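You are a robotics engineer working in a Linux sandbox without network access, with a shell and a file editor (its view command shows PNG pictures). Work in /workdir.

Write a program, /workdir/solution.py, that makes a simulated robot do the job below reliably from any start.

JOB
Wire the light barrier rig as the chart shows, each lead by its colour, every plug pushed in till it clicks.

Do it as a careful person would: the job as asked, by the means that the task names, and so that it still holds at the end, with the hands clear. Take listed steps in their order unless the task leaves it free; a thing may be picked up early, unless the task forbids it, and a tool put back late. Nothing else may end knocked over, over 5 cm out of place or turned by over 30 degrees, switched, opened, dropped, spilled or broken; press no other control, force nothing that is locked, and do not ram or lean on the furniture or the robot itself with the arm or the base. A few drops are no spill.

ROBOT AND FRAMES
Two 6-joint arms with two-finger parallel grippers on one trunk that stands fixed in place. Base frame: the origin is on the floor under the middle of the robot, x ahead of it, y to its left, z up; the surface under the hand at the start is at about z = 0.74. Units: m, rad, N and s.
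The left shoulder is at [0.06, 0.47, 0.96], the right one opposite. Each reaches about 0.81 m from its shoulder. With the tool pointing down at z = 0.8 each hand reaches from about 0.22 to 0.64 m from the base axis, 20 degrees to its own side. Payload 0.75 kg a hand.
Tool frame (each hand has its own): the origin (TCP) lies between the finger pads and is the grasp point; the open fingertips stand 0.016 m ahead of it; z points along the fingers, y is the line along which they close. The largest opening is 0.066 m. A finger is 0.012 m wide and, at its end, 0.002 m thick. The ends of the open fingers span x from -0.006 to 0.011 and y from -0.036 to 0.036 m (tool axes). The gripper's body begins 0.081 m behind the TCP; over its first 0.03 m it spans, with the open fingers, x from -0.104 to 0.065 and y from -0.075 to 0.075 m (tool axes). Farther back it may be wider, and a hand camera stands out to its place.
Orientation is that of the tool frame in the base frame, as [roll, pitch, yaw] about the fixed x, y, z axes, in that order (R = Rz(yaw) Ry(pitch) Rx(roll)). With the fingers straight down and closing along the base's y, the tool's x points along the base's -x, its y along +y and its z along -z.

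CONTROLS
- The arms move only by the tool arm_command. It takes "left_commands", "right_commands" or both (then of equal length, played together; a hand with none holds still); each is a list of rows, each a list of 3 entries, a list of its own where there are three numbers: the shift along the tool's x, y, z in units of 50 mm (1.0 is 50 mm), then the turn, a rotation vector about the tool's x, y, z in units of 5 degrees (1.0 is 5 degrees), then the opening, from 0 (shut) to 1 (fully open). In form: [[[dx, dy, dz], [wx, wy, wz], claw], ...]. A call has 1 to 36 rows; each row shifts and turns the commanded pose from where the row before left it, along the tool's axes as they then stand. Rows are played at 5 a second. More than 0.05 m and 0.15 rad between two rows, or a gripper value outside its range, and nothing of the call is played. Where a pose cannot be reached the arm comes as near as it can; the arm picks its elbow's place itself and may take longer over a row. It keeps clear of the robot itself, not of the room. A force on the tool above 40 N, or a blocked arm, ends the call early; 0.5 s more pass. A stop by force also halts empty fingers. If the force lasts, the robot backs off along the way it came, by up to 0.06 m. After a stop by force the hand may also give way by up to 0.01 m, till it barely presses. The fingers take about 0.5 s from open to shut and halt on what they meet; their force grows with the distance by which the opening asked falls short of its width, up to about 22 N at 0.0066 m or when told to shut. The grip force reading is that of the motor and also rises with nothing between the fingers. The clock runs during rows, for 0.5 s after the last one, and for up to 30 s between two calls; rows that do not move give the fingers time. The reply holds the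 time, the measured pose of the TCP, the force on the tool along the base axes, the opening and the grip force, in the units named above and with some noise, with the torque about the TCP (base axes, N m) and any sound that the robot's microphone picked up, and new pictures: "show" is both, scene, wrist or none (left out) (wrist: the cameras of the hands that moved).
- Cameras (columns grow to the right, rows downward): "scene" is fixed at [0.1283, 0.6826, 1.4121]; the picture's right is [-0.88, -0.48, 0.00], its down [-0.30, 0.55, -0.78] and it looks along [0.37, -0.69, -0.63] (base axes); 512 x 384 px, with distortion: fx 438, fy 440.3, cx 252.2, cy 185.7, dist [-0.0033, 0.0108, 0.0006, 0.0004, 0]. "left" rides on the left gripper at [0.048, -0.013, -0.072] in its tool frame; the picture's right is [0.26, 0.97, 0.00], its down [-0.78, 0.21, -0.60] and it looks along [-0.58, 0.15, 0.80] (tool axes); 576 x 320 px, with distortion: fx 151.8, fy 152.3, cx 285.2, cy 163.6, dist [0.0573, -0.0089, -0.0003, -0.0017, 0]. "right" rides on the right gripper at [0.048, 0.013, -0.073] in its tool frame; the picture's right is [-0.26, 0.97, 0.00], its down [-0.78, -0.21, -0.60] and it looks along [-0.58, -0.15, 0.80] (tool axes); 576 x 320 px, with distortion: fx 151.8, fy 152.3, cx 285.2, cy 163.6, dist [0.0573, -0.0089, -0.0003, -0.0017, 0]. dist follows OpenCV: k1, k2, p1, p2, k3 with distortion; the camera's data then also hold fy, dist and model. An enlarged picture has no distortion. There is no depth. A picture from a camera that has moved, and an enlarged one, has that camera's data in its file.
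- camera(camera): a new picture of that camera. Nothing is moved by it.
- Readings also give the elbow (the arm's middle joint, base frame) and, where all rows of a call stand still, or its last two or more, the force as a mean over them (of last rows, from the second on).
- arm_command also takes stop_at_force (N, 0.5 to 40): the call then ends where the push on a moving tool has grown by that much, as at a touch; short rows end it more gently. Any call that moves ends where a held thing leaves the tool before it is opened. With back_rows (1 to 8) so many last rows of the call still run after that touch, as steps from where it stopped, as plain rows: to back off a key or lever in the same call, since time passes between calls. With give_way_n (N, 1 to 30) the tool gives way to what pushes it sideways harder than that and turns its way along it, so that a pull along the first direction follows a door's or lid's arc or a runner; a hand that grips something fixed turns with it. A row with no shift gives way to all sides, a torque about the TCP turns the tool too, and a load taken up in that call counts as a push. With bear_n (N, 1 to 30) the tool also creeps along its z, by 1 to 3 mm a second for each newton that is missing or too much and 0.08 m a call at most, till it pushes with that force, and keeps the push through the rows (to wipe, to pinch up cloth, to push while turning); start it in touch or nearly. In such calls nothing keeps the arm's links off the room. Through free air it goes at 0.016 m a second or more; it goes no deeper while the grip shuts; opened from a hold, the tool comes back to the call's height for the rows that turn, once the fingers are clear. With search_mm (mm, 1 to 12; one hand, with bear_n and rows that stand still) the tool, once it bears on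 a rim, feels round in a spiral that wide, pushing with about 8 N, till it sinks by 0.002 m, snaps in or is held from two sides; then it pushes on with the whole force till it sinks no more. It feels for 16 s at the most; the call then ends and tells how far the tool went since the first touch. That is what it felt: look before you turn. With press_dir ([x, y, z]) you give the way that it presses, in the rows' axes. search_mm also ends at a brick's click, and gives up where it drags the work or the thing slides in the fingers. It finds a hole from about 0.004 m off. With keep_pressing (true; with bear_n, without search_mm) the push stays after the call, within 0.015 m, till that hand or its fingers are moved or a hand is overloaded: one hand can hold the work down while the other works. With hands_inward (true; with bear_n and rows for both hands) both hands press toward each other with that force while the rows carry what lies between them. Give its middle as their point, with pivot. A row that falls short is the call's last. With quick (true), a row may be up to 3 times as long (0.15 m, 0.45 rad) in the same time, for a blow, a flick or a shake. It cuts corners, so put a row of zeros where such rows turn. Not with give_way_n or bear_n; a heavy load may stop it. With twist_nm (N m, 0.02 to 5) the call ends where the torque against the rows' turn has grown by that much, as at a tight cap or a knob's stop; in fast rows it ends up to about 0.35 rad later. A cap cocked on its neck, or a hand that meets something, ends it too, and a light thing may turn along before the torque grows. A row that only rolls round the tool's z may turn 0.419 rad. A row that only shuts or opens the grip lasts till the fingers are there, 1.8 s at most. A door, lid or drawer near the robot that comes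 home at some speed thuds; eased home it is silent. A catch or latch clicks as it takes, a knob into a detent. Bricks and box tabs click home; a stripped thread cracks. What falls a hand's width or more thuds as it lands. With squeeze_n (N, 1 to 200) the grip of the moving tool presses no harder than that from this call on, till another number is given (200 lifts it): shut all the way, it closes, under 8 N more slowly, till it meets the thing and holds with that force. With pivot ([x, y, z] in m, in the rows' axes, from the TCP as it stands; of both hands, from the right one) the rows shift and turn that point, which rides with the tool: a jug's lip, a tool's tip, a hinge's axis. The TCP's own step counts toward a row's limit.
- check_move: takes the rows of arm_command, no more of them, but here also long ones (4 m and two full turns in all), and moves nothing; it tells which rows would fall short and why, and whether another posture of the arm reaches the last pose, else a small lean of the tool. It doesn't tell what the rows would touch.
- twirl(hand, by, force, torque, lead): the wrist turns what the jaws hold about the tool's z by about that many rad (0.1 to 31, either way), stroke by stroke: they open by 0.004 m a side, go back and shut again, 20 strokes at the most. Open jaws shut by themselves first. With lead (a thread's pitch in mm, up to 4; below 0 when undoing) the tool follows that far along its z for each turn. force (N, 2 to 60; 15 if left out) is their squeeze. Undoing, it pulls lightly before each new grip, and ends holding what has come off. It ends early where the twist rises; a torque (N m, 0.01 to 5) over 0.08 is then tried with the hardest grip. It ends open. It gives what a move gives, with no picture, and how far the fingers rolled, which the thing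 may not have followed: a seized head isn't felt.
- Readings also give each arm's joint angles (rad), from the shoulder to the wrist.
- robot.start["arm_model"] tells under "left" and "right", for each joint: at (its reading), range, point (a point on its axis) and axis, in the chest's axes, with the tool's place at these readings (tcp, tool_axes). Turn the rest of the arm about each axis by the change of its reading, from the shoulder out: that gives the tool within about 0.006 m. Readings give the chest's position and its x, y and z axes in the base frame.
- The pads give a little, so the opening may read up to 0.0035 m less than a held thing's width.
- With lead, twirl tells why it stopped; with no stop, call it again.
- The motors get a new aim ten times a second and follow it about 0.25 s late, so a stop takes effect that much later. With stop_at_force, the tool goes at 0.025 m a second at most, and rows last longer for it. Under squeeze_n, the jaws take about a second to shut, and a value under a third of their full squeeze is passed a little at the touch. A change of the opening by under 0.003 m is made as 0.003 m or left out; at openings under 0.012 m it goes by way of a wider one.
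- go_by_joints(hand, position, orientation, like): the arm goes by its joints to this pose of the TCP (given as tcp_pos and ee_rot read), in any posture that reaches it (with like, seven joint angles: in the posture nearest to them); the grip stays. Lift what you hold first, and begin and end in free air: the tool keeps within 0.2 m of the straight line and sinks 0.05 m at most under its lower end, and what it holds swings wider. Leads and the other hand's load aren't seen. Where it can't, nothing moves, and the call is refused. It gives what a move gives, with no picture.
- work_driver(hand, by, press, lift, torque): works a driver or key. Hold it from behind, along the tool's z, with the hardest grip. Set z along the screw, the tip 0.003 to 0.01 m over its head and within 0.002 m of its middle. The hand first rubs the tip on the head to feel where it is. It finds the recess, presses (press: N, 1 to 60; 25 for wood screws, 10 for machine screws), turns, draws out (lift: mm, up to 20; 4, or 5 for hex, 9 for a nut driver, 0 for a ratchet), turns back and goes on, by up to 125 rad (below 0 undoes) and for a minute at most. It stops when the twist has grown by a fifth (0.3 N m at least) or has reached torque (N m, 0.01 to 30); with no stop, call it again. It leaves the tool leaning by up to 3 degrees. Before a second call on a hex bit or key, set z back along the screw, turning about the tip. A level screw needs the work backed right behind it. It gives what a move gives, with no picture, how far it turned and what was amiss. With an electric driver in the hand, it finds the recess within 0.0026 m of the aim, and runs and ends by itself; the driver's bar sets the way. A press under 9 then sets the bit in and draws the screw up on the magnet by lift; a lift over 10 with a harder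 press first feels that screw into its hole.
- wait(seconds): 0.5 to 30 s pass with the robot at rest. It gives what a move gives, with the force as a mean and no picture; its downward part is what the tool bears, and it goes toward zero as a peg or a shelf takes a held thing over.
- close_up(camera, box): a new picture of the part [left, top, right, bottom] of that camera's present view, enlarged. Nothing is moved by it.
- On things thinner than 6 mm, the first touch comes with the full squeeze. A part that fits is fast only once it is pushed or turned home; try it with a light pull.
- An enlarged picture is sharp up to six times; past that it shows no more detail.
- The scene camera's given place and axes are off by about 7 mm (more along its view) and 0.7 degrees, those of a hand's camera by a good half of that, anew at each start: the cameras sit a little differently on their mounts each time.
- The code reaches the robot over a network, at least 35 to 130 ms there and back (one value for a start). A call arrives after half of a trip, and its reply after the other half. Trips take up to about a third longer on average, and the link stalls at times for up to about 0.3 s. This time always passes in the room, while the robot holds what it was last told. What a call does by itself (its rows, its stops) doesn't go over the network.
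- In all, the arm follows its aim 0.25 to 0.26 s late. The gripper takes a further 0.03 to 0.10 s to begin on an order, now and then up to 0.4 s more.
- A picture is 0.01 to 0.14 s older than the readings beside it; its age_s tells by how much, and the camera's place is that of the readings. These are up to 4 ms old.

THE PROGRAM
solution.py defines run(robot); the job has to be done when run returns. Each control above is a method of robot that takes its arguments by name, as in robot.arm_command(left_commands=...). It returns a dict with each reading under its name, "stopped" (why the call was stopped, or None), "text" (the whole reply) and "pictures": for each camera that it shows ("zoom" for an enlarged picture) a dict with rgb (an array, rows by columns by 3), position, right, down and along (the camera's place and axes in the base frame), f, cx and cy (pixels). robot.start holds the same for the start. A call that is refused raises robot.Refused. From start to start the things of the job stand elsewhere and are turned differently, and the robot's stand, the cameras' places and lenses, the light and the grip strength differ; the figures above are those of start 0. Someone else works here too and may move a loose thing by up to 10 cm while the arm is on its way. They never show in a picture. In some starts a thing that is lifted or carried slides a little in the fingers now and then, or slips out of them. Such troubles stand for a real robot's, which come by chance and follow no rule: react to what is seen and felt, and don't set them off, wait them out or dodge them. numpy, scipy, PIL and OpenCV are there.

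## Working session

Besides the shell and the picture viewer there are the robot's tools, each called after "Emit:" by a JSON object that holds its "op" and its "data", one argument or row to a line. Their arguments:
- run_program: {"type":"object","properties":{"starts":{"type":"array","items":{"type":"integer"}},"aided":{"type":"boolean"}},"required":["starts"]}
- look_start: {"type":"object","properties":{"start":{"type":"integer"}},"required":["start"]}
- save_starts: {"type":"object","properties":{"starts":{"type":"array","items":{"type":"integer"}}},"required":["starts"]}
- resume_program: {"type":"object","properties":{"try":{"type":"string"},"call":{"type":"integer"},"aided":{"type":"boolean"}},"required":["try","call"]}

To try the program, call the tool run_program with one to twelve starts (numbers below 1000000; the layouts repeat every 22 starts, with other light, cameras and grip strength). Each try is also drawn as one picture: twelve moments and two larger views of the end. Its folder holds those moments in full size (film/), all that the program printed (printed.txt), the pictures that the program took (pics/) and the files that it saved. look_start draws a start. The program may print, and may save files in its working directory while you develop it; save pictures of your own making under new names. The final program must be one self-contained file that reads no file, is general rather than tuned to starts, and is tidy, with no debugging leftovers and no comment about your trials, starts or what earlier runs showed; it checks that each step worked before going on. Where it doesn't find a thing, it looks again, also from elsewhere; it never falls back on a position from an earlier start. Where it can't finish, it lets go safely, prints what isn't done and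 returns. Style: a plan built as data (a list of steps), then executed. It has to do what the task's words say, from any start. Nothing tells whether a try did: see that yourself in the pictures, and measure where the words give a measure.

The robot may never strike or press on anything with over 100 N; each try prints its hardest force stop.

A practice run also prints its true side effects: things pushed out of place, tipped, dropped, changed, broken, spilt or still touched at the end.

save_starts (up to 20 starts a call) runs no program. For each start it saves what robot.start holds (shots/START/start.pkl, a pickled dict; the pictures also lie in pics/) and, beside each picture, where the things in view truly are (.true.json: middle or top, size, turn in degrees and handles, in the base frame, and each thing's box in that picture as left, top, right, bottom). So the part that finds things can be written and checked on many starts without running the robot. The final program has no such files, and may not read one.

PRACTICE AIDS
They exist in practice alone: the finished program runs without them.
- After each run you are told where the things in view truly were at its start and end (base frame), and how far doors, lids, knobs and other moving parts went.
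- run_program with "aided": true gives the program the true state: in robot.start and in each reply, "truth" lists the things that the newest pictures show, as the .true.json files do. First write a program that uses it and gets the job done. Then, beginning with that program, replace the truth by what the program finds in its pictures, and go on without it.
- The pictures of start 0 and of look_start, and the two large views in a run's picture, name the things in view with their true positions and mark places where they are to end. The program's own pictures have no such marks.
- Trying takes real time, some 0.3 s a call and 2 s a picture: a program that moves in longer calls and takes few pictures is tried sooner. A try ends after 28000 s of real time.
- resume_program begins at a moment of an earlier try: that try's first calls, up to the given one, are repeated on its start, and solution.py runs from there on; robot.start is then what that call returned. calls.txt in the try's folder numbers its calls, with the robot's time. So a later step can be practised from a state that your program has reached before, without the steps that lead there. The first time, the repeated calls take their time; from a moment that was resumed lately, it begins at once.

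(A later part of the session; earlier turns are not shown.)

View /workdir/v/a.png

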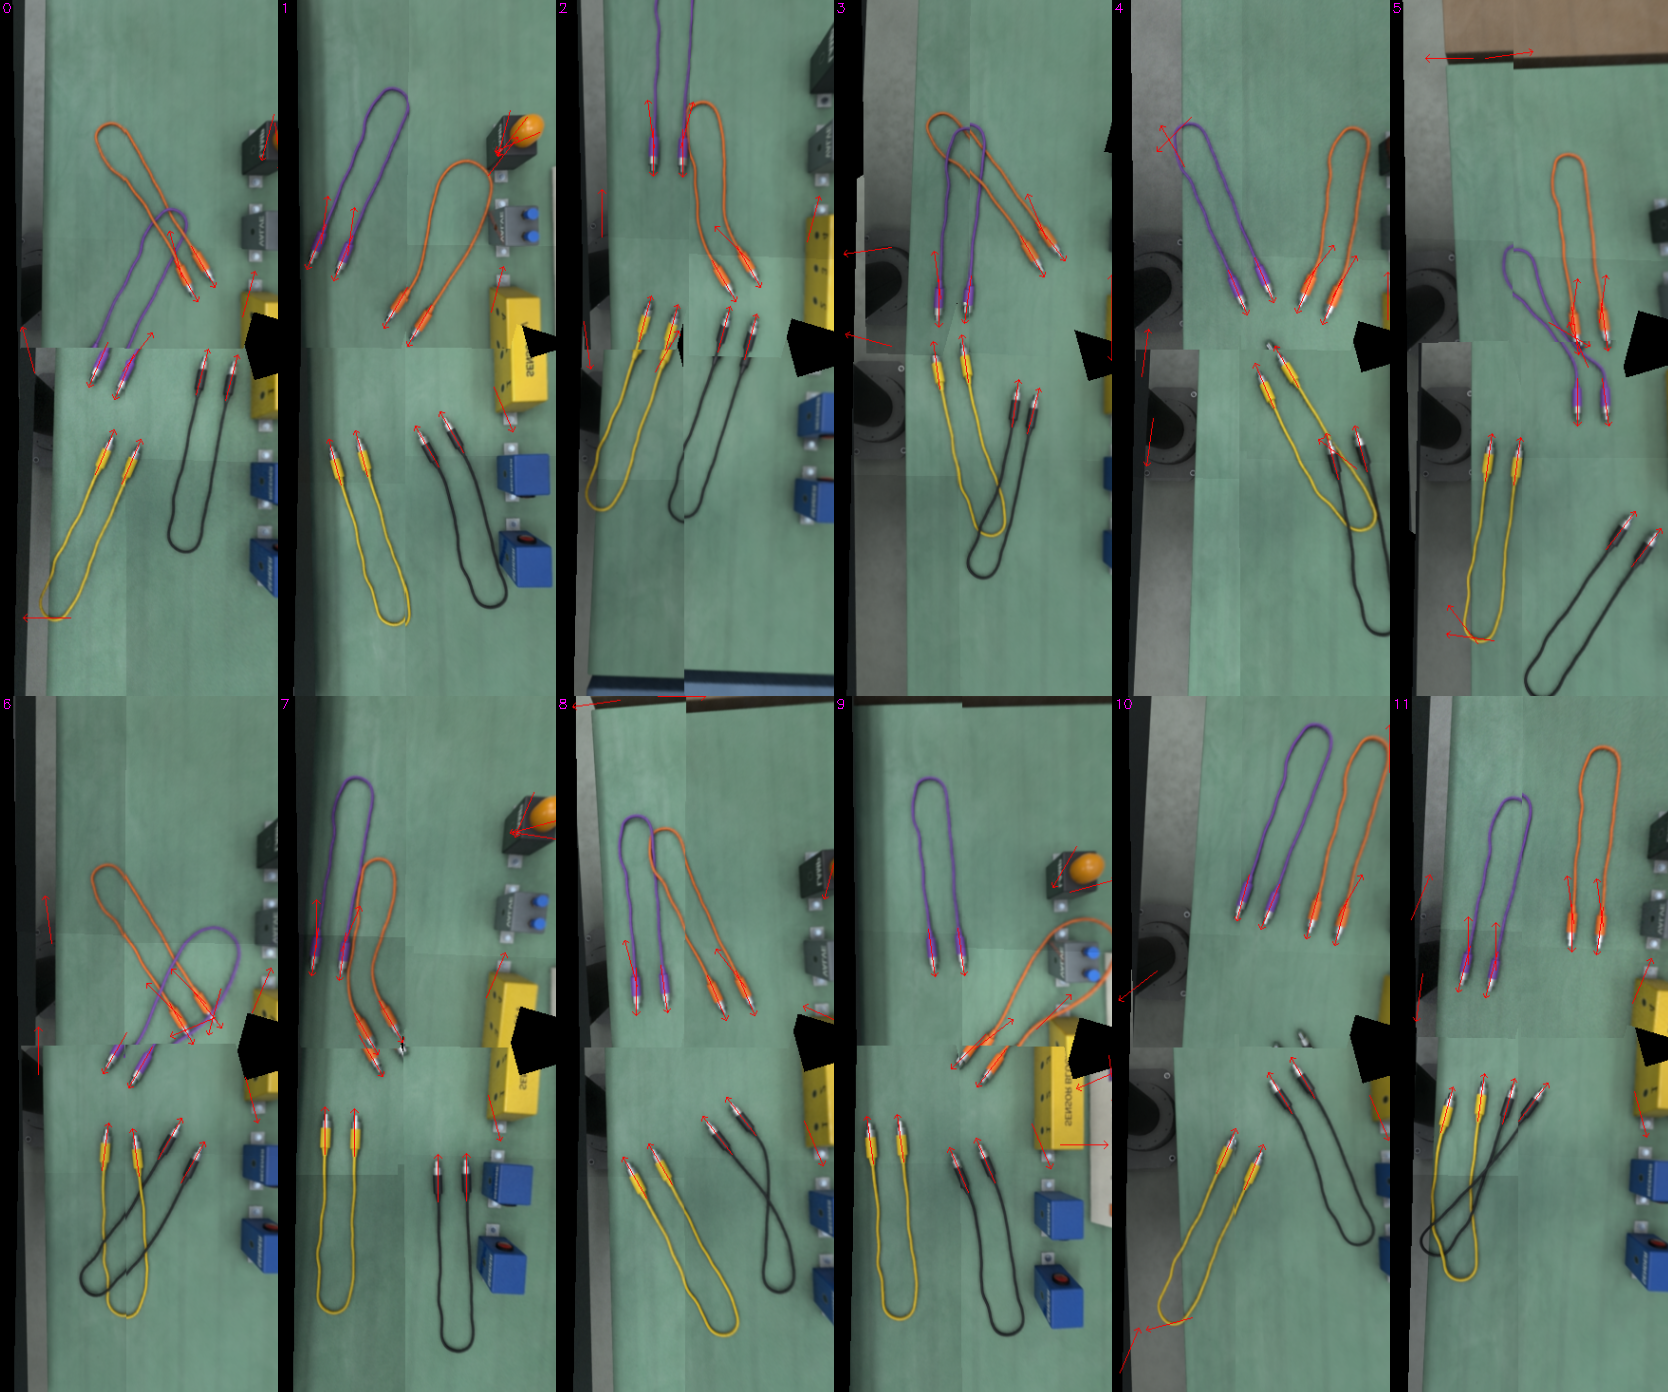

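```bash
cd /workdir && ls && wc -l src/* && cat src/0_dev.py src/a_geom.py
```

```text
base.py
ed.py
hd.py
kin.py
mont.py
old
pics
runs
shots
showlog.py
solution.py
src
start0
t1.py
t2.py
v
vis.py
    1 src/0_dev.py
  169 src/a_geom.py
  182 src/b_arm.py
  104 src/c_see.py
  164 src/d_rig.py
  110 src/e_plugs.py
  730 total
DEBUG=[]
"""Wire the light barrier rig as its chart shows.

The hands first measure the sockets, which also calibrates their joints and cameras, and read the
chart. From that a plan is built as a list of steps, and each step is carried out and checked.
"""
import itertools
import re
from collections import Counter
from dataclasses import dataclass

import cv2
import numpy as np
from numpy.linalg import inv, norm
from scipy.optimize import least_squares
from scipy.spatial.transform import Rotation
from scipy.special import ndtr

MM = 0.001
DEG = np.pi / 180
UP = np.array([0.0, 0.0, 1.0])
TABLE = 0.74
MAT_COLOUR = np.array([106.0, 140.0, 122.0])

# The rig: a row of level sockets, each marked by a thin bright ring.
SOCKET_HEIGHT = TABLE + 36 * MM
RING_RADIUS = 5.61 * MM
RING_WIDTH = 0.65 * MM
PORT_PITCH = 48 * MM

# A plug, measured back from its tip: pin, metal nut, coloured body, boot.
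PLUG_RADIUS = 7.3 * MM
NUT_FRONT, BODY_FRONT, BODY_BACK, PLUG_LENGTH = 11 * MM, 22 * MM, 52.6 * MM, 65 * MM
HOME_DEPTH = 10.5 * MM
LYING_HEIGHT = TABLE + PLUG_RADIUS
COLOURS = ("yellow", "orange", "black", "purple")


class Setback(Exception):
    """An action did not have the effect that it should."""


# ---------------------------------------------------------------------------------- geometry

def unit(v):
    v = np.asarray(v, float)
    return v / norm(v, axis=-1, keepdims=True)


def rotation(vector):
    return Rotation.from_rotvec(vector).as_matrix()


def heading(yaw):
    return np.array([np.cos(yaw), np.sin(yaw), 0.0])


def yaw_of(v):
    return np.arctan2(v[1], v[0])


def wrapped(angle):
    return (angle + np.pi) % (2 * np.pi) - np.pi


def frame(origin, axes=np.eye(3)):
    pose = np.eye(4)
    pose[:3, :3], pose[:3, 3] = axes, origin
    return pose


def pointing(origin, direction):
    """The frame whose x is the given direction and whose y is level."""
    ahead, left = unit(direction), unit(np.cross(UP, direction))
    return frame(origin, np.column_stack([ahead, left, np.cross(ahead, left)]))


def attitude(yaw, pitch=0.0, roll=0.0):
    """Tool axes for fingers that point down, swung forward by pitch and to the left by roll."""
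    return Rotation.from_euler("ZXY", [yaw, roll, -pitch]).as_matrix() @ np.diag([-1.0, 1.0, -1.0])


def placed(pose, points):
    return np.asarray(points) @ pose[:3, :3].T + pose[:3, 3]


def shifted(pose, shift):
    return frame(pose[:3, 3] + shift, pose[:3, :3])


def nudged(pose, twist):
    """The pose shifted by twist[:3] and turned about its own origin by twist[3:]."""
    return frame(pose[:3, 3] + twist[:3], rotation(twist[3:]) @ pose[:3, :3])


def twist_between(start, end):
    return np.r_[end[:3, 3] - start[:3, 3], Rotation.from_matrix(end[:3, :3] @ start[:3, :3].T).as_rotvec()]


def plane_grid(centre, across, down, width, height, cell):
    """The points of a rectangle in space, laid out like the pixels of a picture."""
    u, v = (cell * (np.arange(n) - (n - 1) / 2) for n in (round(width / cell), round(height / cell)))
    return centre + u[None, :, None] * across + v[:, None, None] * down


def lattice(*axes):
    return np.stack(np.meshgrid(*axes, indexing="ij"), -1).reshape(-1, len(axes))


class View:
    """A hand camera's picture, with its lens and its pose."""

    def __init__(self, picture, arm):
        self.rgb = (picture["rgb"] * arm.colour_gain).astype(np.float32)
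        self.focal = np.array([picture["f"], picture.get("fy") or picture["f"]])
        self.centre = np.array([picture["cx"], picture["cy"]])
        self.radial = picture.get("dist", (0.0, 0.0))[:2]
        axes = Rotation.from_matrix(np.column_stack([picture[key] for key in ("right", "down", "along")]))
        self.read_pose = frame(picture["position"], axes.as_matrix())
        self.arm, self.joints, self.read_tool = arm, arm.joints, arm.read_pose
        self.opening = arm.reading("opening")
        self.locate()

    def locate(self):
        """Work out where the tool and the camera truly were, by the arm's present calibration."""
        self.tool = self.arm.corrected(self.read_tool, self.joints)
        self.pose = self.tool @ self.arm.mount_error() @ inv(self.read_tool) @ self.read_pose
        self.origin, self.axes = self.pose[:3, 3], self.pose[:3, :3]

    def project(self, points):
        local = (points - self.origin) @ self.axes
        flat = np.clip(local[..., :2] / np.maximum(local[..., 2:], 1e-4), -9, 9)
        r2 = np.minimum((flat * flat).sum(-1, keepdims=True), 5.0)
        return flat * (1 + r2 * (self.radial[0] + r2 * self.radial[1])) * self.focal + self.centre

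    def rays(self, pixels):
        flat = (np.asarray(pixels, float) - self.centre) / self.focal
        return unit(np.concatenate([flat, np.ones_like(flat[..., :1])], -1) @ self.axes.T)

    def on_plane(self, pixels, point, normal):
        rays = self.rays(pixels)
        return self.origin + rays * ((point - self.origin) @ normal / (rays @ normal))[..., None]

    def shows(self, points):
        pixels = self.project(points)
        return ((pixels >= 1) & (pixels <= np.array(self.rgb.shape[1::-1]) - 2)).all(-1)

    def shows_freely(self, points, margin=1.5 * MM):
        """Which points are in the picture and not behind one of the hand's own fingers."""
        eye = placed(inv(self.tool), self.origin) - FINGER_APEX
        rays, free = (points - self.origin) @ self.tool[:3, :3], self.shows(points)
        for back in np.arange(0, 61, 12) * MM:
            share = (-back - eye[2]) / np.maximum(rays[..., 2], 1e-6)
            x, y = eye[0] + share * rays[..., 0], eye[1] + share * rays[..., 1]
            free &= (share > 1) | (x > 0.3 * back + margin) | (abs(y) < self.opening / 2 + 0.1 * back - margin)
        return free

    def sample(self, pixels, image=None):
        return cv2.remap(self.rgb if image is None else image, pixels.astype(np.float32), None,
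                         cv2.INTER_LINEAR, borderMode=cv2.BORDER_REPLICATE)

    def pixel_size(self, point):
        return (point - self.origin) @ self.axes[:, 2] / self.focal[0]

    def flatten(self, grid):
        """The picture redrawn on a plane grid."""
        middle = grid[len(grid) // 2, grid.shape[1] // 2]
        blur = np.clip(0.5 * norm(grid[0, 1] - grid[0, 0]) / self.pixel_size(middle), 0.4, 3.0)
        return self.sample(self.project(grid), cv2.GaussianBlur(self.rgb, (0, 0), blur))
```

```bash
cd /workdir && cat src/b_arm.py
```

```text
# -------------------------------------------------------------------------------------- arms

FULL_OPENING = 66 * MM
FINGER_APEX = np.array([8.7, 0.0, 16.0]) * MM
JOINT_STIFFNESS = np.array([70.0, 220.0, 300.0, 70.0, 135.0, 10.0])
JOINT_DROOP = np.array([0.0, -7.0, 2.0, -4.0, -2.0, 1.0]) * 1e-3
JOINT_FRICTION = np.array([1.5, 13.0, 6.5, 2.0, 3.0, 3.0]) * 1e-3


class Chain:
    """The kinematics of one arm."""

    def __init__(self, start, side):
        model, chest = start["arm_model"][side], np.array(start["chest position"])
        self.used = [i for i, axis in enumerate(model["axis"]) if np.any(axis)]
        self.axes = unit(np.array(model["axis"])[self.used])
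        self.points = np.array(model["point"])[self.used] + chest
        self.rest = np.array(model["at"])[self.used]
        self.limits = np.array(model["range"])[self.used]
        self.tool = frame(model["tcp"] + chest, Rotation.from_matrix(np.transpose(model["tool_axes"])).as_matrix())

    def pose_and_jacobian(self, joints):
        axes, points, link = [], [], np.eye(4)
        for axis, point, turn in zip(self.axes, self.points, rotation(self.axes * (joints - self.rest)[:, None])):
            axes.append(link[:3, :3] @ axis)
            points.append(placed(link, point))
            link = link @ frame(point - turn @ point, turn)
        pose = link @ self.tool
        return pose, np.hstack([np.cross(axes, pose[:3, 3] - points), axes]).T

    def pose(self, joints):
        return self.pose_and_jacobian(joints)[0]

    def solve(self, goal, joints=None):
        """The joint angles, elbow up, that put the tool at the goal; None if there are none."""
        if joints is None:
            sense, bearing = self.axes[0, 2], yaw_of(goal[:3, 3] - self.points[0])
            swivel = wrapped(bearing - yaw_of(np.cross(goal[:3, 1], UP)))
            joints = np.array([sense * bearing, 0.4, 1.7, 0.0, 1.0, sense * swivel])
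        for _ in range(30):
            pose, jacobian = self.pose_and_jacobian(joints)
            miss = twist_between(pose, goal)
            if norm(miss) < 1e-5:
                return joints
            step = np.linalg.solve(jacobian.T @ jacobian + 1e-6 * np.eye(6), jacobian.T @ miss)
            joints = joints + step * min(1.0, 0.4 / norm(step))
        return None

    def leeway(self, goal):
        """How far (rad) the joints stay from their stops, a stretched elbow and a straight wrist."""
        joints = self.solve(goal)
        if joints is None:
            return -1.0
        return min((joints - self.limits[:, 0]).min(), (self.limits[:, 1] - joints).min(),
                   joints[2] - 0.5, joints[4] - 0.1)


class Arm:
    """One arm with its gripper and camera. Poses are true ones unless they are called read."""

    def __init__(self, robot, side):
        self.robot, self.side, self.reply = robot, side, robot.start
        self.sign = 1 if side == "left" else -1
        self.chain = Chain(robot.start, side)
        self.joint_errors, self.mount_twist = np.zeros(6), np.zeros(6)
        self.aim, self.claw, self.colour_gain = self.read_pose, 1.0, np.ones(3)
        self.heard = []
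        self.lens = View(robot.start["pictures"][side], self)

    def reading(self, name):
        return np.array(self.reply[f"{self.side}_{name}"])

    @property
    def joints(self):
        return self.reading("joint angles")[self.chain.used]

    @property
    def read_pose(self):
        return frame(self.reading("tcp_pos"), Rotation.from_euler("xyz", self.reading("ee_rot")).as_matrix())

    @property
    def pose(self):
        return self.corrected(self.read_pose, self.joints)

    def corrected(self, read_pose, joints):
        return self.chain.pose(joints + self.joint_errors) @ inv(self.chain.pose(joints)) @ read_pose

    def mount_error(self):
        return nudged(frame(FINGER_APEX), self.mount_twist) @ frame(-FINGER_APEX)

    def station(self, x, y, z, yaw, pitch, roll=0):
        """A pose given in m and degrees for the left hand, mirrored for the right."""
        return frame([x, self.sign * y, z], attitude(self.sign * yaw * DEG, pitch * DEG, self.sign * roll * DEG))

    def rows(self, aims):
        """The command rows that lead the commanded pose through the aims."""
        rows = []
        for start, end in zip([self.aim] + aims, aims):
            twist = twist_between(np.eye(4), inv(start) @ end)
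            count = int(max(norm(twist[:3]) / 0.045, norm(twist[3:]) / 0.145)) + 1
            shift, turn = twist[:3] / count, twist[3:] / count
            rows += [[(rotation(-i * turn) @ shift / 0.05).tolist(), (turn / (5 * DEG)).tolist(), float(self.claw)]
                     for i in range(count)]
        return rows

    def steer(self, aims, **options):
        """Play the rows for the aims, and tell whether all of them were played."""
        rows = self.rows(aims)
        for first in range(0, len(rows), 36):
            self.reply = self.robot.arm_command(**{f"{self.side}_commands": rows[first:first + 36]},
                                                show="none", **options)
            self.heard += re.findall(r"\w+", str(self.reply.get("heard", "")))
            if self.reply["stopped"] or "out of reach" in self.reply["text"]:
                self.aim = self.read_pose
                return False
        self.aim = aims[-1]
        return True

    def route(self, goals, stride):
        """Aims on straight lines through the goals, leading each joint by what its friction takes."""
        joints, aims = self.joints, []
        for goal in goals:
            first, last = joints, self.chain.solve(goal)
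            if last is None:
                raise Setback(f"the {self.side} hand cannot reach that far")
            last = last - self.joint_errors
            start, end = self.chain.pose(first)[:3, 3], self.chain.pose(last)[:3, 3]
            count = int(max(norm(end - start) / stride, abs(last - first).max() / 0.12)) + 1
            for share in np.arange(1, count + 1) / count:
                between = first + share * (last - first)
                on_line = self.chain.solve(frame(start + share * (end - start), self.chain.pose(between)[:3, :3]), between)
                before, joints = joints, between if on_line is None else on_line
                aims.append(self.chain.pose(joints + JOINT_DROOP + JOINT_FRICTION * np.tanh((joints - before) / 0.002)))
        return aims

    def move(self, *goals, stride=30 * MM):
        if not self.steer(self.route(goals, stride)):
            raise Setback(f"the {self.side} arm was held up: {self.reply['stopped'] or 'out of reach'}")

    def may_move(self, *goals):
        """Whether the robot would go through the goals without meeting its own body."""
        aims, rows = [self.aim] + self.route(goals, 30 * MM)[::-3][::-1], []
        for start, end in zip(aims, aims[1:]):
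            twist = twist_between(np.eye(4), inv(start) @ end)
            rows.append([(twist[:3] / 0.05).tolist(), (twist[3:] / (5 * DEG)).tolist(), 0.5])
        return "fall short" not in self.robot.check_move(**{f"{self.side}_commands": rows})["text"]

    def edge_to(self, goal):
        """A short move that goes on the way of the last one and makes up for what that missed."""
        return self.steer([nudged(self.aim, twist_between(self.pose, goal))])

    def give(self, force):
        """The twist by which the aim has to lead the tool for it to push with this force."""
        jacobian = self.chain.pose_and_jacobian(self.joints + self.joint_errors)[1]
        return jacobian @ (jacobian[:3].T @ force / JOINT_STIFFNESS)

    def set_opening(self, width):
        self.claw = width / FULL_OPENING
        self.play([self.aim] * 2)

    def zoom(self, box):
        reply = self.robot.close_up(camera=self.side, box=[float(edge) for edge in box])
        return View(reply["pictures"]["zoom"], self)

    def look_at(self, points):
        """An enlarged picture that takes in all the points."""
        self.lens.locate()
        pixels = self.lens.project(placed(self.lens.tool @ inv(self.pose), points))
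        size = np.array(self.lens.rgb.shape[1::-1])
        half = size * np.clip((np.ptp(pixels, axis=0) / size).max(), 1 / 6, 0.9) / 2
        middle = np.clip((pixels.min(0) + pixels.max(0)) / 2, half, size - half)
        return self.zoom(np.r_[middle - half, middle + half])

    def look_around(self, point, radius):
        return self.look_at(point + radius * np.vstack([np.eye(3), -np.eye(3)]))

    def look_wide(self):
        """The two enlarged halves of the strip that the fingers leave free."""
        height, width = self.lens.rgb.shape[:2]
        return [self.zoom([left, 0, left + width / 2, height / 2]) for left in (0, width / 2)]
```

```bash
cd /workdir && cat src/c_see.py src/d_rig.py
```

```text
# ------------------------------------------------------------------------- colours and edges

def ramp(value, none, full):
    return np.clip((value - none) / (full - none), 0, 1).astype(np.float32)


def classify(rgb, ground):
    """For each pixel, from 0 to 1, how much it looks like each material; ground is the backdrop's brightness."""
    logs = np.log(rgb + 8)
    red, blue, light = logs[..., 0] - logs[..., 1], logs[..., 2] - logs[..., 1], rgb.max(-1) / ground
    grey = ramp(abs(red), 0.2, 0.1) * ramp(abs(blue), 0.35, 0.2)
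    return {"yellow": ramp(blue, -0.3, -0.6) * ramp(red, -0.15, 0.0) * ramp(red, 0.42, 0.3),
            "orange": ramp(red, 0.3, 0.42) * ramp(blue, -0.1, -0.3),
            "purple": ramp(blue, 0.15, 0.4) * ramp(red, 0.02, 0.2),
            "black": ramp(light, 0.75, 0.55) * ramp(abs(red), 0.22, 0.12) * ramp(abs(blue), 0.4, 0.25),
            "bright": grey * ramp(light, 0.6, 0.85),
            "mat": ramp(red, -0.1, -0.17) * ramp(abs(blue + 0.12), 0.3, 0.2)}


def mosaic(views, grid):
    """The views joined on a plane grid, which cells they show, and from where each cell was seen."""
    image, eyes = np.zeros((2, *grid.shape), np.float32)
    nearest = np.full(grid.shape[:2], np.inf)
    for view in views:
        distance = np.where(view.shows_freely(grid), norm(grid - view.origin, axis=-1), np.inf)
        better = distance < nearest
        image[better], eyes[better], nearest[better] = view.flatten(grid)[better], view.origin, distance[better]
    return image, np.isfinite(nearest), eyes


def balance_colours(arm):
    """Set the camera's gains so that the mat, which fills most of its view, has its proper colour."""
    pixels = np.vstack([view.rgb[::4, ::4].reshape(-1, 3) for view in arm.look_wide()])
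    mat = pixels[classify(pixels, 255)["mat"] > 0.1]
    if len(mat) > 0.1 * len(pixels):
        arm.colour_gain = arm.colour_gain * MAT_COLOUR / np.median(mat, axis=0)


def edge_normals(view, points, tangents):
    pixels = view.project(points)
    along = unit(view.project(points + 0.1 * MM * tangents) - pixels)
    return pixels, along, along[:, ::-1] * [-1, 1]


def snap_outline(view, image, outline, state, spread, reaches):
    """Adjust the state till outline(state), points with their tangents, lies on the image's edges.

    spread is how far the state is expected to be from zero, and reaches are the distances over
    which edges are sought, round by round. Also gives the share of points that found their edge.
    """
    image = cv2.GaussianBlur(image, (0, 0), 0.9)
    for reach in reaches:
        points, tangents = outline(state)
        pixels, along, normals = edge_normals(view, points, tangents)
        span = max(2.5, reach / view.pixel_size(points.mean(0)))
        offsets = np.arange(-span - 1, span + 1.01, 0.25)
        across = pixels[:, None] + offsets[:, None] * normals[:, None]
        profiles = np.mean([view.sample(across + slide * along[:, None], image) for slide in (-2, 0, 2)], axis=0)
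        slopes = norm(np.atleast_3d(profiles[:, 8:] - profiles[:, :-8]), axis=2)
        offsets = offsets[4:-4]
        peaks = (slopes * np.exp(-(offsets / span) ** 2)).argmax(1)
        strength = slopes[np.arange(len(peaks)), peaks]
        crest = np.maximum(slopes - 0.7 * strength[:, None], 1e-6) * (abs(offsets - offsets[peaks, None]) < 3)
        edges = pixels + np.average(np.broadcast_to(offsets, crest.shape), 1, crest)[:, None] * normals
        weights = ramp(strength, 3, 15) * view.shows(points)

        def misses(trial):
            return ((view.project(outline(trial)[0]) - edges) * normals).sum(1)

        state = least_squares(lambda trial: np.r_[np.arcsinh(misses(trial) / (0.1 * span)) * weights, trial / spread],
                              state, x_scale=spread, max_nfev=15).x
    return state, np.mean((abs(misses(state)) < 1.5) & (weights > 0.3))


def finger_outline(opening):
    """Points and tangents, in the tool frame, on the fingertips' edges as the camera sees them."""
    corners = np.array([[14.7, 15.8, -15], [8.7, 1.6, 16], [8.7, 0, 16], [-1.2, 0, 16], [-12.6, 3.2, -15]]) * MM
    points, tangents = [], []
    for side, (first, last) in itertools.product((1, -1), ((0, 1), (2, 3), (3, 4))):
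        start, end = (corners[[first, last]] + [0, opening / 2, 0]) * [1, side, 1]
        points += list(np.linspace(start, end, 12)[1:-1])
        tangents += [side * unit(end - start)] * 10
    return np.array(points), np.array(tangents)


def camera_shift(views):
    """How far the camera sits from its given place, from pictures of the open fingers before changing backdrops."""
    view = views[0]
    backdrop = np.max([cv2.GaussianBlur(each.rgb.max(-1), (0, 0), 0.7) for each in views], axis=0)
    backdrop = np.clip(backdrop, 40, 150)
    points, tangents = finger_outline(FULL_OPENING)

    def outline(shift):
        return placed(view.tool, points + view.arm.mount_twist[:3] - shift), tangents @ view.tool[:3, :3].T

    trials = lattice(*[np.arange(-16, 16.1, 1.25) * MM] * 3)
    pixels, normals = view.project(outline(trials[:, None])[0]), edge_normals(view, *outline(0))[2]
    contrast = view.sample(pixels + 3 * normals, backdrop) - view.sample(pixels - 3 * normals, backdrop)
    shift, support = snap_outline(view, backdrop, outline, trials[contrast.sum(1).argmax()],
                                  np.full(3, 10 * MM), (1.5 * MM, 0.7 * MM))
    DEBUG.append(support)  #dev
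    return shift if support > 0.5 else None


# ----------------------------------------------------------------------------------- the rig

def find_ring(view, guess, inward, width, height):
    """The most ring-like spot in a window on the rig's front."""
    cell = 0.5 * MM
    grid = plane_grid(guess, np.cross(inward, UP), -UP, width + 16 * MM, height + 16 * MM, cell)
    light = np.log(view.flatten(grid).sum(-1) + 30)
    spokes = []
    for angle in np.arange(16) * np.pi / 8:
        def at(radius):
            shift = np.float32([[1, 0, -radius * np.cos(angle) / cell], [0, 1, -radius * np.sin(angle) / cell]])
            return cv2.warpAffine(light, shift, light.shape[::-1], borderMode=cv2.BORDER_REPLICATE)
        spokes.append(np.maximum(at(RING_RADIUS - 0.3 * MM), at(RING_RADIUS + 0.4 * MM))
                      - np.maximum.reduce([at(0), at(2 * MM), at(3.6 * MM)]))
    score = np.sort(spokes, axis=0)[1:6].mean(0) * view.shows(grid)
    return grid[np.unravel_index(score.argmax(), score.shape)], score.max()


def fit_ring(view, guess, inward, width=24 * MM, height=24 * MM):
    """The centre of the socket near the guess, its distance judged by its size; None if none shows."""
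    centre, score = find_ring(view, guess, inward, width, height)
    if score < 0.08:
        return None
    for _ in range(2):
        pixel = view.pixel_size(centre)
        span = np.arange(-int(14 * MM / pixel), int(14 * MM / pixel) + 1, max(1, int(0.25 * MM / pixel)))
        pixels = lattice(span, span) + view.project(centre).astype(int)
        spots = view.on_plane(pixels, centre, inward)
        near = view.shows(spots) & (abs(norm(spots - centre, axis=1) - RING_RADIUS) < 1.4 * MM + 1.5 * pixel)
        if near.sum() < 40:
            return None
        rays, seen = view.rays(pixels[near]), view.rgb[pixels[near, 1], pixels[near, 0]]
        shading = np.c_[np.ones(len(rays)), unit(spots[near] - centre) @ pointing(centre, inward)[:3, 1:3]]

        def misfit(state):
            middle = centre + state[:3] * MM - view.origin
            outside = norm(rays * (middle @ inward / (rays @ inward))[:, None] - middle, axis=1) - RING_RADIUS
            zones = ndtr((outside[:, None] + [1.0, RING_WIDTH / 2, -RING_WIDTH / 2]) / (pixel * np.exp(state[3])))
            basis = (zones[:, :, None] * shading[:, None]).reshape(len(rays), -1)
            return (seen - basis @ np.linalg.lstsq(basis, seen, rcond=None)[0]).ravel()

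        fit = least_squares(misfit, np.zeros(4), method="lm", diff_step=1e-4, max_nfev=100)
        centre = centre + fit.x[:3] * MM
        if not 0.03 < view.pixel_size(centre) * view.focal[0] < 0.8:
            return None
    unexplained = fit.fun.var() / seen.var(0).mean()
    DEBUG.append((score, unexplained, np.exp(fit.x[3])))  #dev
    return centre if unexplained < 0.5 else None


def find_block(views):
    """Roughly where the yellow block is, or None."""
    grid = plane_grid(np.array([0.55, 0.0, SOCKET_HEIGHT]), -heading(90 * DEG), -heading(0), 0.9, 0.5, 3 * MM)
    image, seen, _ = mosaic(views, grid)
    yellow = (classify(image, 255)["yellow"] * seen > 0.5).astype(np.uint8)
    count, labels, stats, _ = cv2.connectedComponentsWithStats(cv2.erode(yellow, np.ones((7, 7), np.uint8)))
    return grid[labels == 1 + stats[1:, cv2.CC_STAT_AREA].argmax()].mean(0) if count > 1 else None


def find_ports(view):
    """The block's four ports from left to right: the lowest even row of dark spots on yellow."""
    yellow = classify(cv2.GaussianBlur(view.rgb, (0, 0), 0.8), 255)["yellow"] > 0.5
    if not yellow.any():
        return None
    yellow &= view.rgb[..., 0] > 0.55 * np.median(view.rgb[yellow, 0])
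    _, _, stats, middles = cv2.connectedComponentsWithStats((~yellow).astype(np.uint8))
    spots = view.on_plane(middles, SOCKET_HEIGHT * UP, UP)
    areas = stats[:, cv2.CC_STAT_AREA] * (view.pixel_size(spots) / RING_RADIUS) ** 2 / np.pi
    spots = sorted(spots[(areas > 0.3) & (areas < 2)], key=lambda spot: -spot[1])
    rows = []
    for row in itertools.combinations(spots, 4):
        gaps = np.diff(row, axis=0)
        if np.ptp(gaps, axis=0).max() < 0.15 * PORT_PITCH and abs(norm(gaps[1]) / PORT_PITCH - 1) < 0.25:
            rows.append(np.array(row))
    return min(rows, key=lambda row: row[:, 0].mean(), default=None)


def read_chart(views, rig):
    """The lead colour for each socket from left to right, or None.

    Under the chart's row of devices eight lines hang side by side, one from each socket. Scan
    lines across the paper that cut just eight thin strokes, two of each colour, vote on their order.
    """
    votes = Counter()
    for slope in np.arange(-12, 13, 3) * DEG:
        axes = rig.pose[:3, :3] @ rotation([slope, 0, 0])
        grid = plane_grid(placed(rig.pose, [0.13, 0, 0.12]), -axes[:, 1], -axes[:, 2], 0.9, 0.3, MM)
        image, seen, _ = mosaic(views, grid[::3])
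        white = np.percentile(image[seen].min(-1), 97) if seen.any() else 255
        paper = (image.min(-1) > 0.6 * white) & (image.min(-1) > 0.7 * image.max(-1))
        kinds = classify(image, 0.8 * white)
        likeness = np.stack([kinds[colour] * (0.3 if colour == "black" else 1) for colour in COLOURS], -1)
        for blank, row in zip(paper, likeness):
            changes = np.flatnonzero(np.diff(blank)) + 1
            strokes = [row[start:end].sum(0) for start, end in zip(changes, changes[1:])
                       if not blank[start] and 2 <= end - start <= 12]
            found = tuple(COLOURS[stroke.argmax()] for stroke in strokes if stroke.max() > 0.3)
            if sorted(found) == sorted(COLOURS * 2):
                votes[found] += 1
    DEBUG.append(votes)  #dev
    return next((found for found, count in votes.most_common(1) if count >= 3), None)


class Rig:
    """The row of sockets. Its frame lies amid the block's ports, with x pointing into them."""

    def __init__(self, sockets):
        self.pose = pointing(sockets[2:6].mean(0), np.cross(sockets[0] - sockets[-1], UP))
        self.places = placed(inv(self.pose), sockets)[:, 1]

    @property
    def inward(self):
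        return self.pose[:3, 0]

    @property
    def sockets(self):
        return self.pose[:3, 3] + self.places[:, None] * self.pose[:3, 1]


def find_sockets(arm):
    """All eight sockets from left to right as seen from where the hand is, or None."""
    block = find_block(arm.look_wide())
    if block is None:
        return None
    view = arm.look_at(block + lattice([-0.07, 0.0], [-0.13, 0.13], [0.0]))
    ports = find_ports(view)
    if ports is None:
        return None
    ports = view.origin + (ports - view.origin) * 3 * PORT_PITCH / norm(ports[0] - ports[3])
    inward, row = unit(np.cross(ports[0] - ports[3], UP)), list(ports)
    for _ in range(4):
        outward = unit(row[-1] - row[0])
        guess = row[-1] + 0.115 * outward
        view = arm.look_at([guess - 0.07 * outward, guess + 0.07 * outward])
        ring = fit_ring(view, guess, inward, width=0.1, height=10 * MM)
        if ring is None:
            return None
        row = [view.on_plane(view.project(ring), guess, inward)] + row[::-1]
    return np.array(row)


def calibrate(rig, arms, sightings):
    """Fit the rig's place, the joints' zero errors and the cameras' turns to (view, socket, pixel) sightings."""
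    def adopt(state):
        rig.pose = pointing([*state[:2], SOCKET_HEIGHT], heading(state[2]))
        rig.places = np.r_[state[3:5], PORT_PITCH * np.array([1.5, 0.5, -0.5, -1.5]), state[5:7]]
        for arm, errors in zip(arms, state[7:].reshape(len(arms), -1)):
            arm.joint_errors, arm.mount_twist[3:] = errors[:6].copy(), errors[6:]
        for view, _, _ in sightings:
            view.locate()

    def misfit(state):
        adopt(state)
        misses = [(view.project(rig.sockets[socket]) - pixel) / view.focal for view, socket, pixel in sightings]
        return np.r_[np.arcsinh(np.ravel(misses) / 0.003), state[7:] / usual]

    usual = np.tile([20, 10, 10, 35, 20, 40, 6, 6, 6], len(arms)) * 1e-3
    start = np.r_[rig.pose[:2, 3], yaw_of(rig.inward), rig.places[[0, 1, 6, 7]],
                  np.ravel([np.r_[arm.joint_errors, arm.mount_twist[3:]] for arm in arms])]
    fit = least_squares(misfit, start, x_scale=0.01, ftol=1e-4, max_nfev=30)
    adopt(fit.x)
    return np.sinh(fit.fun[:2 * len(sightings)]) * 3  #dev
```

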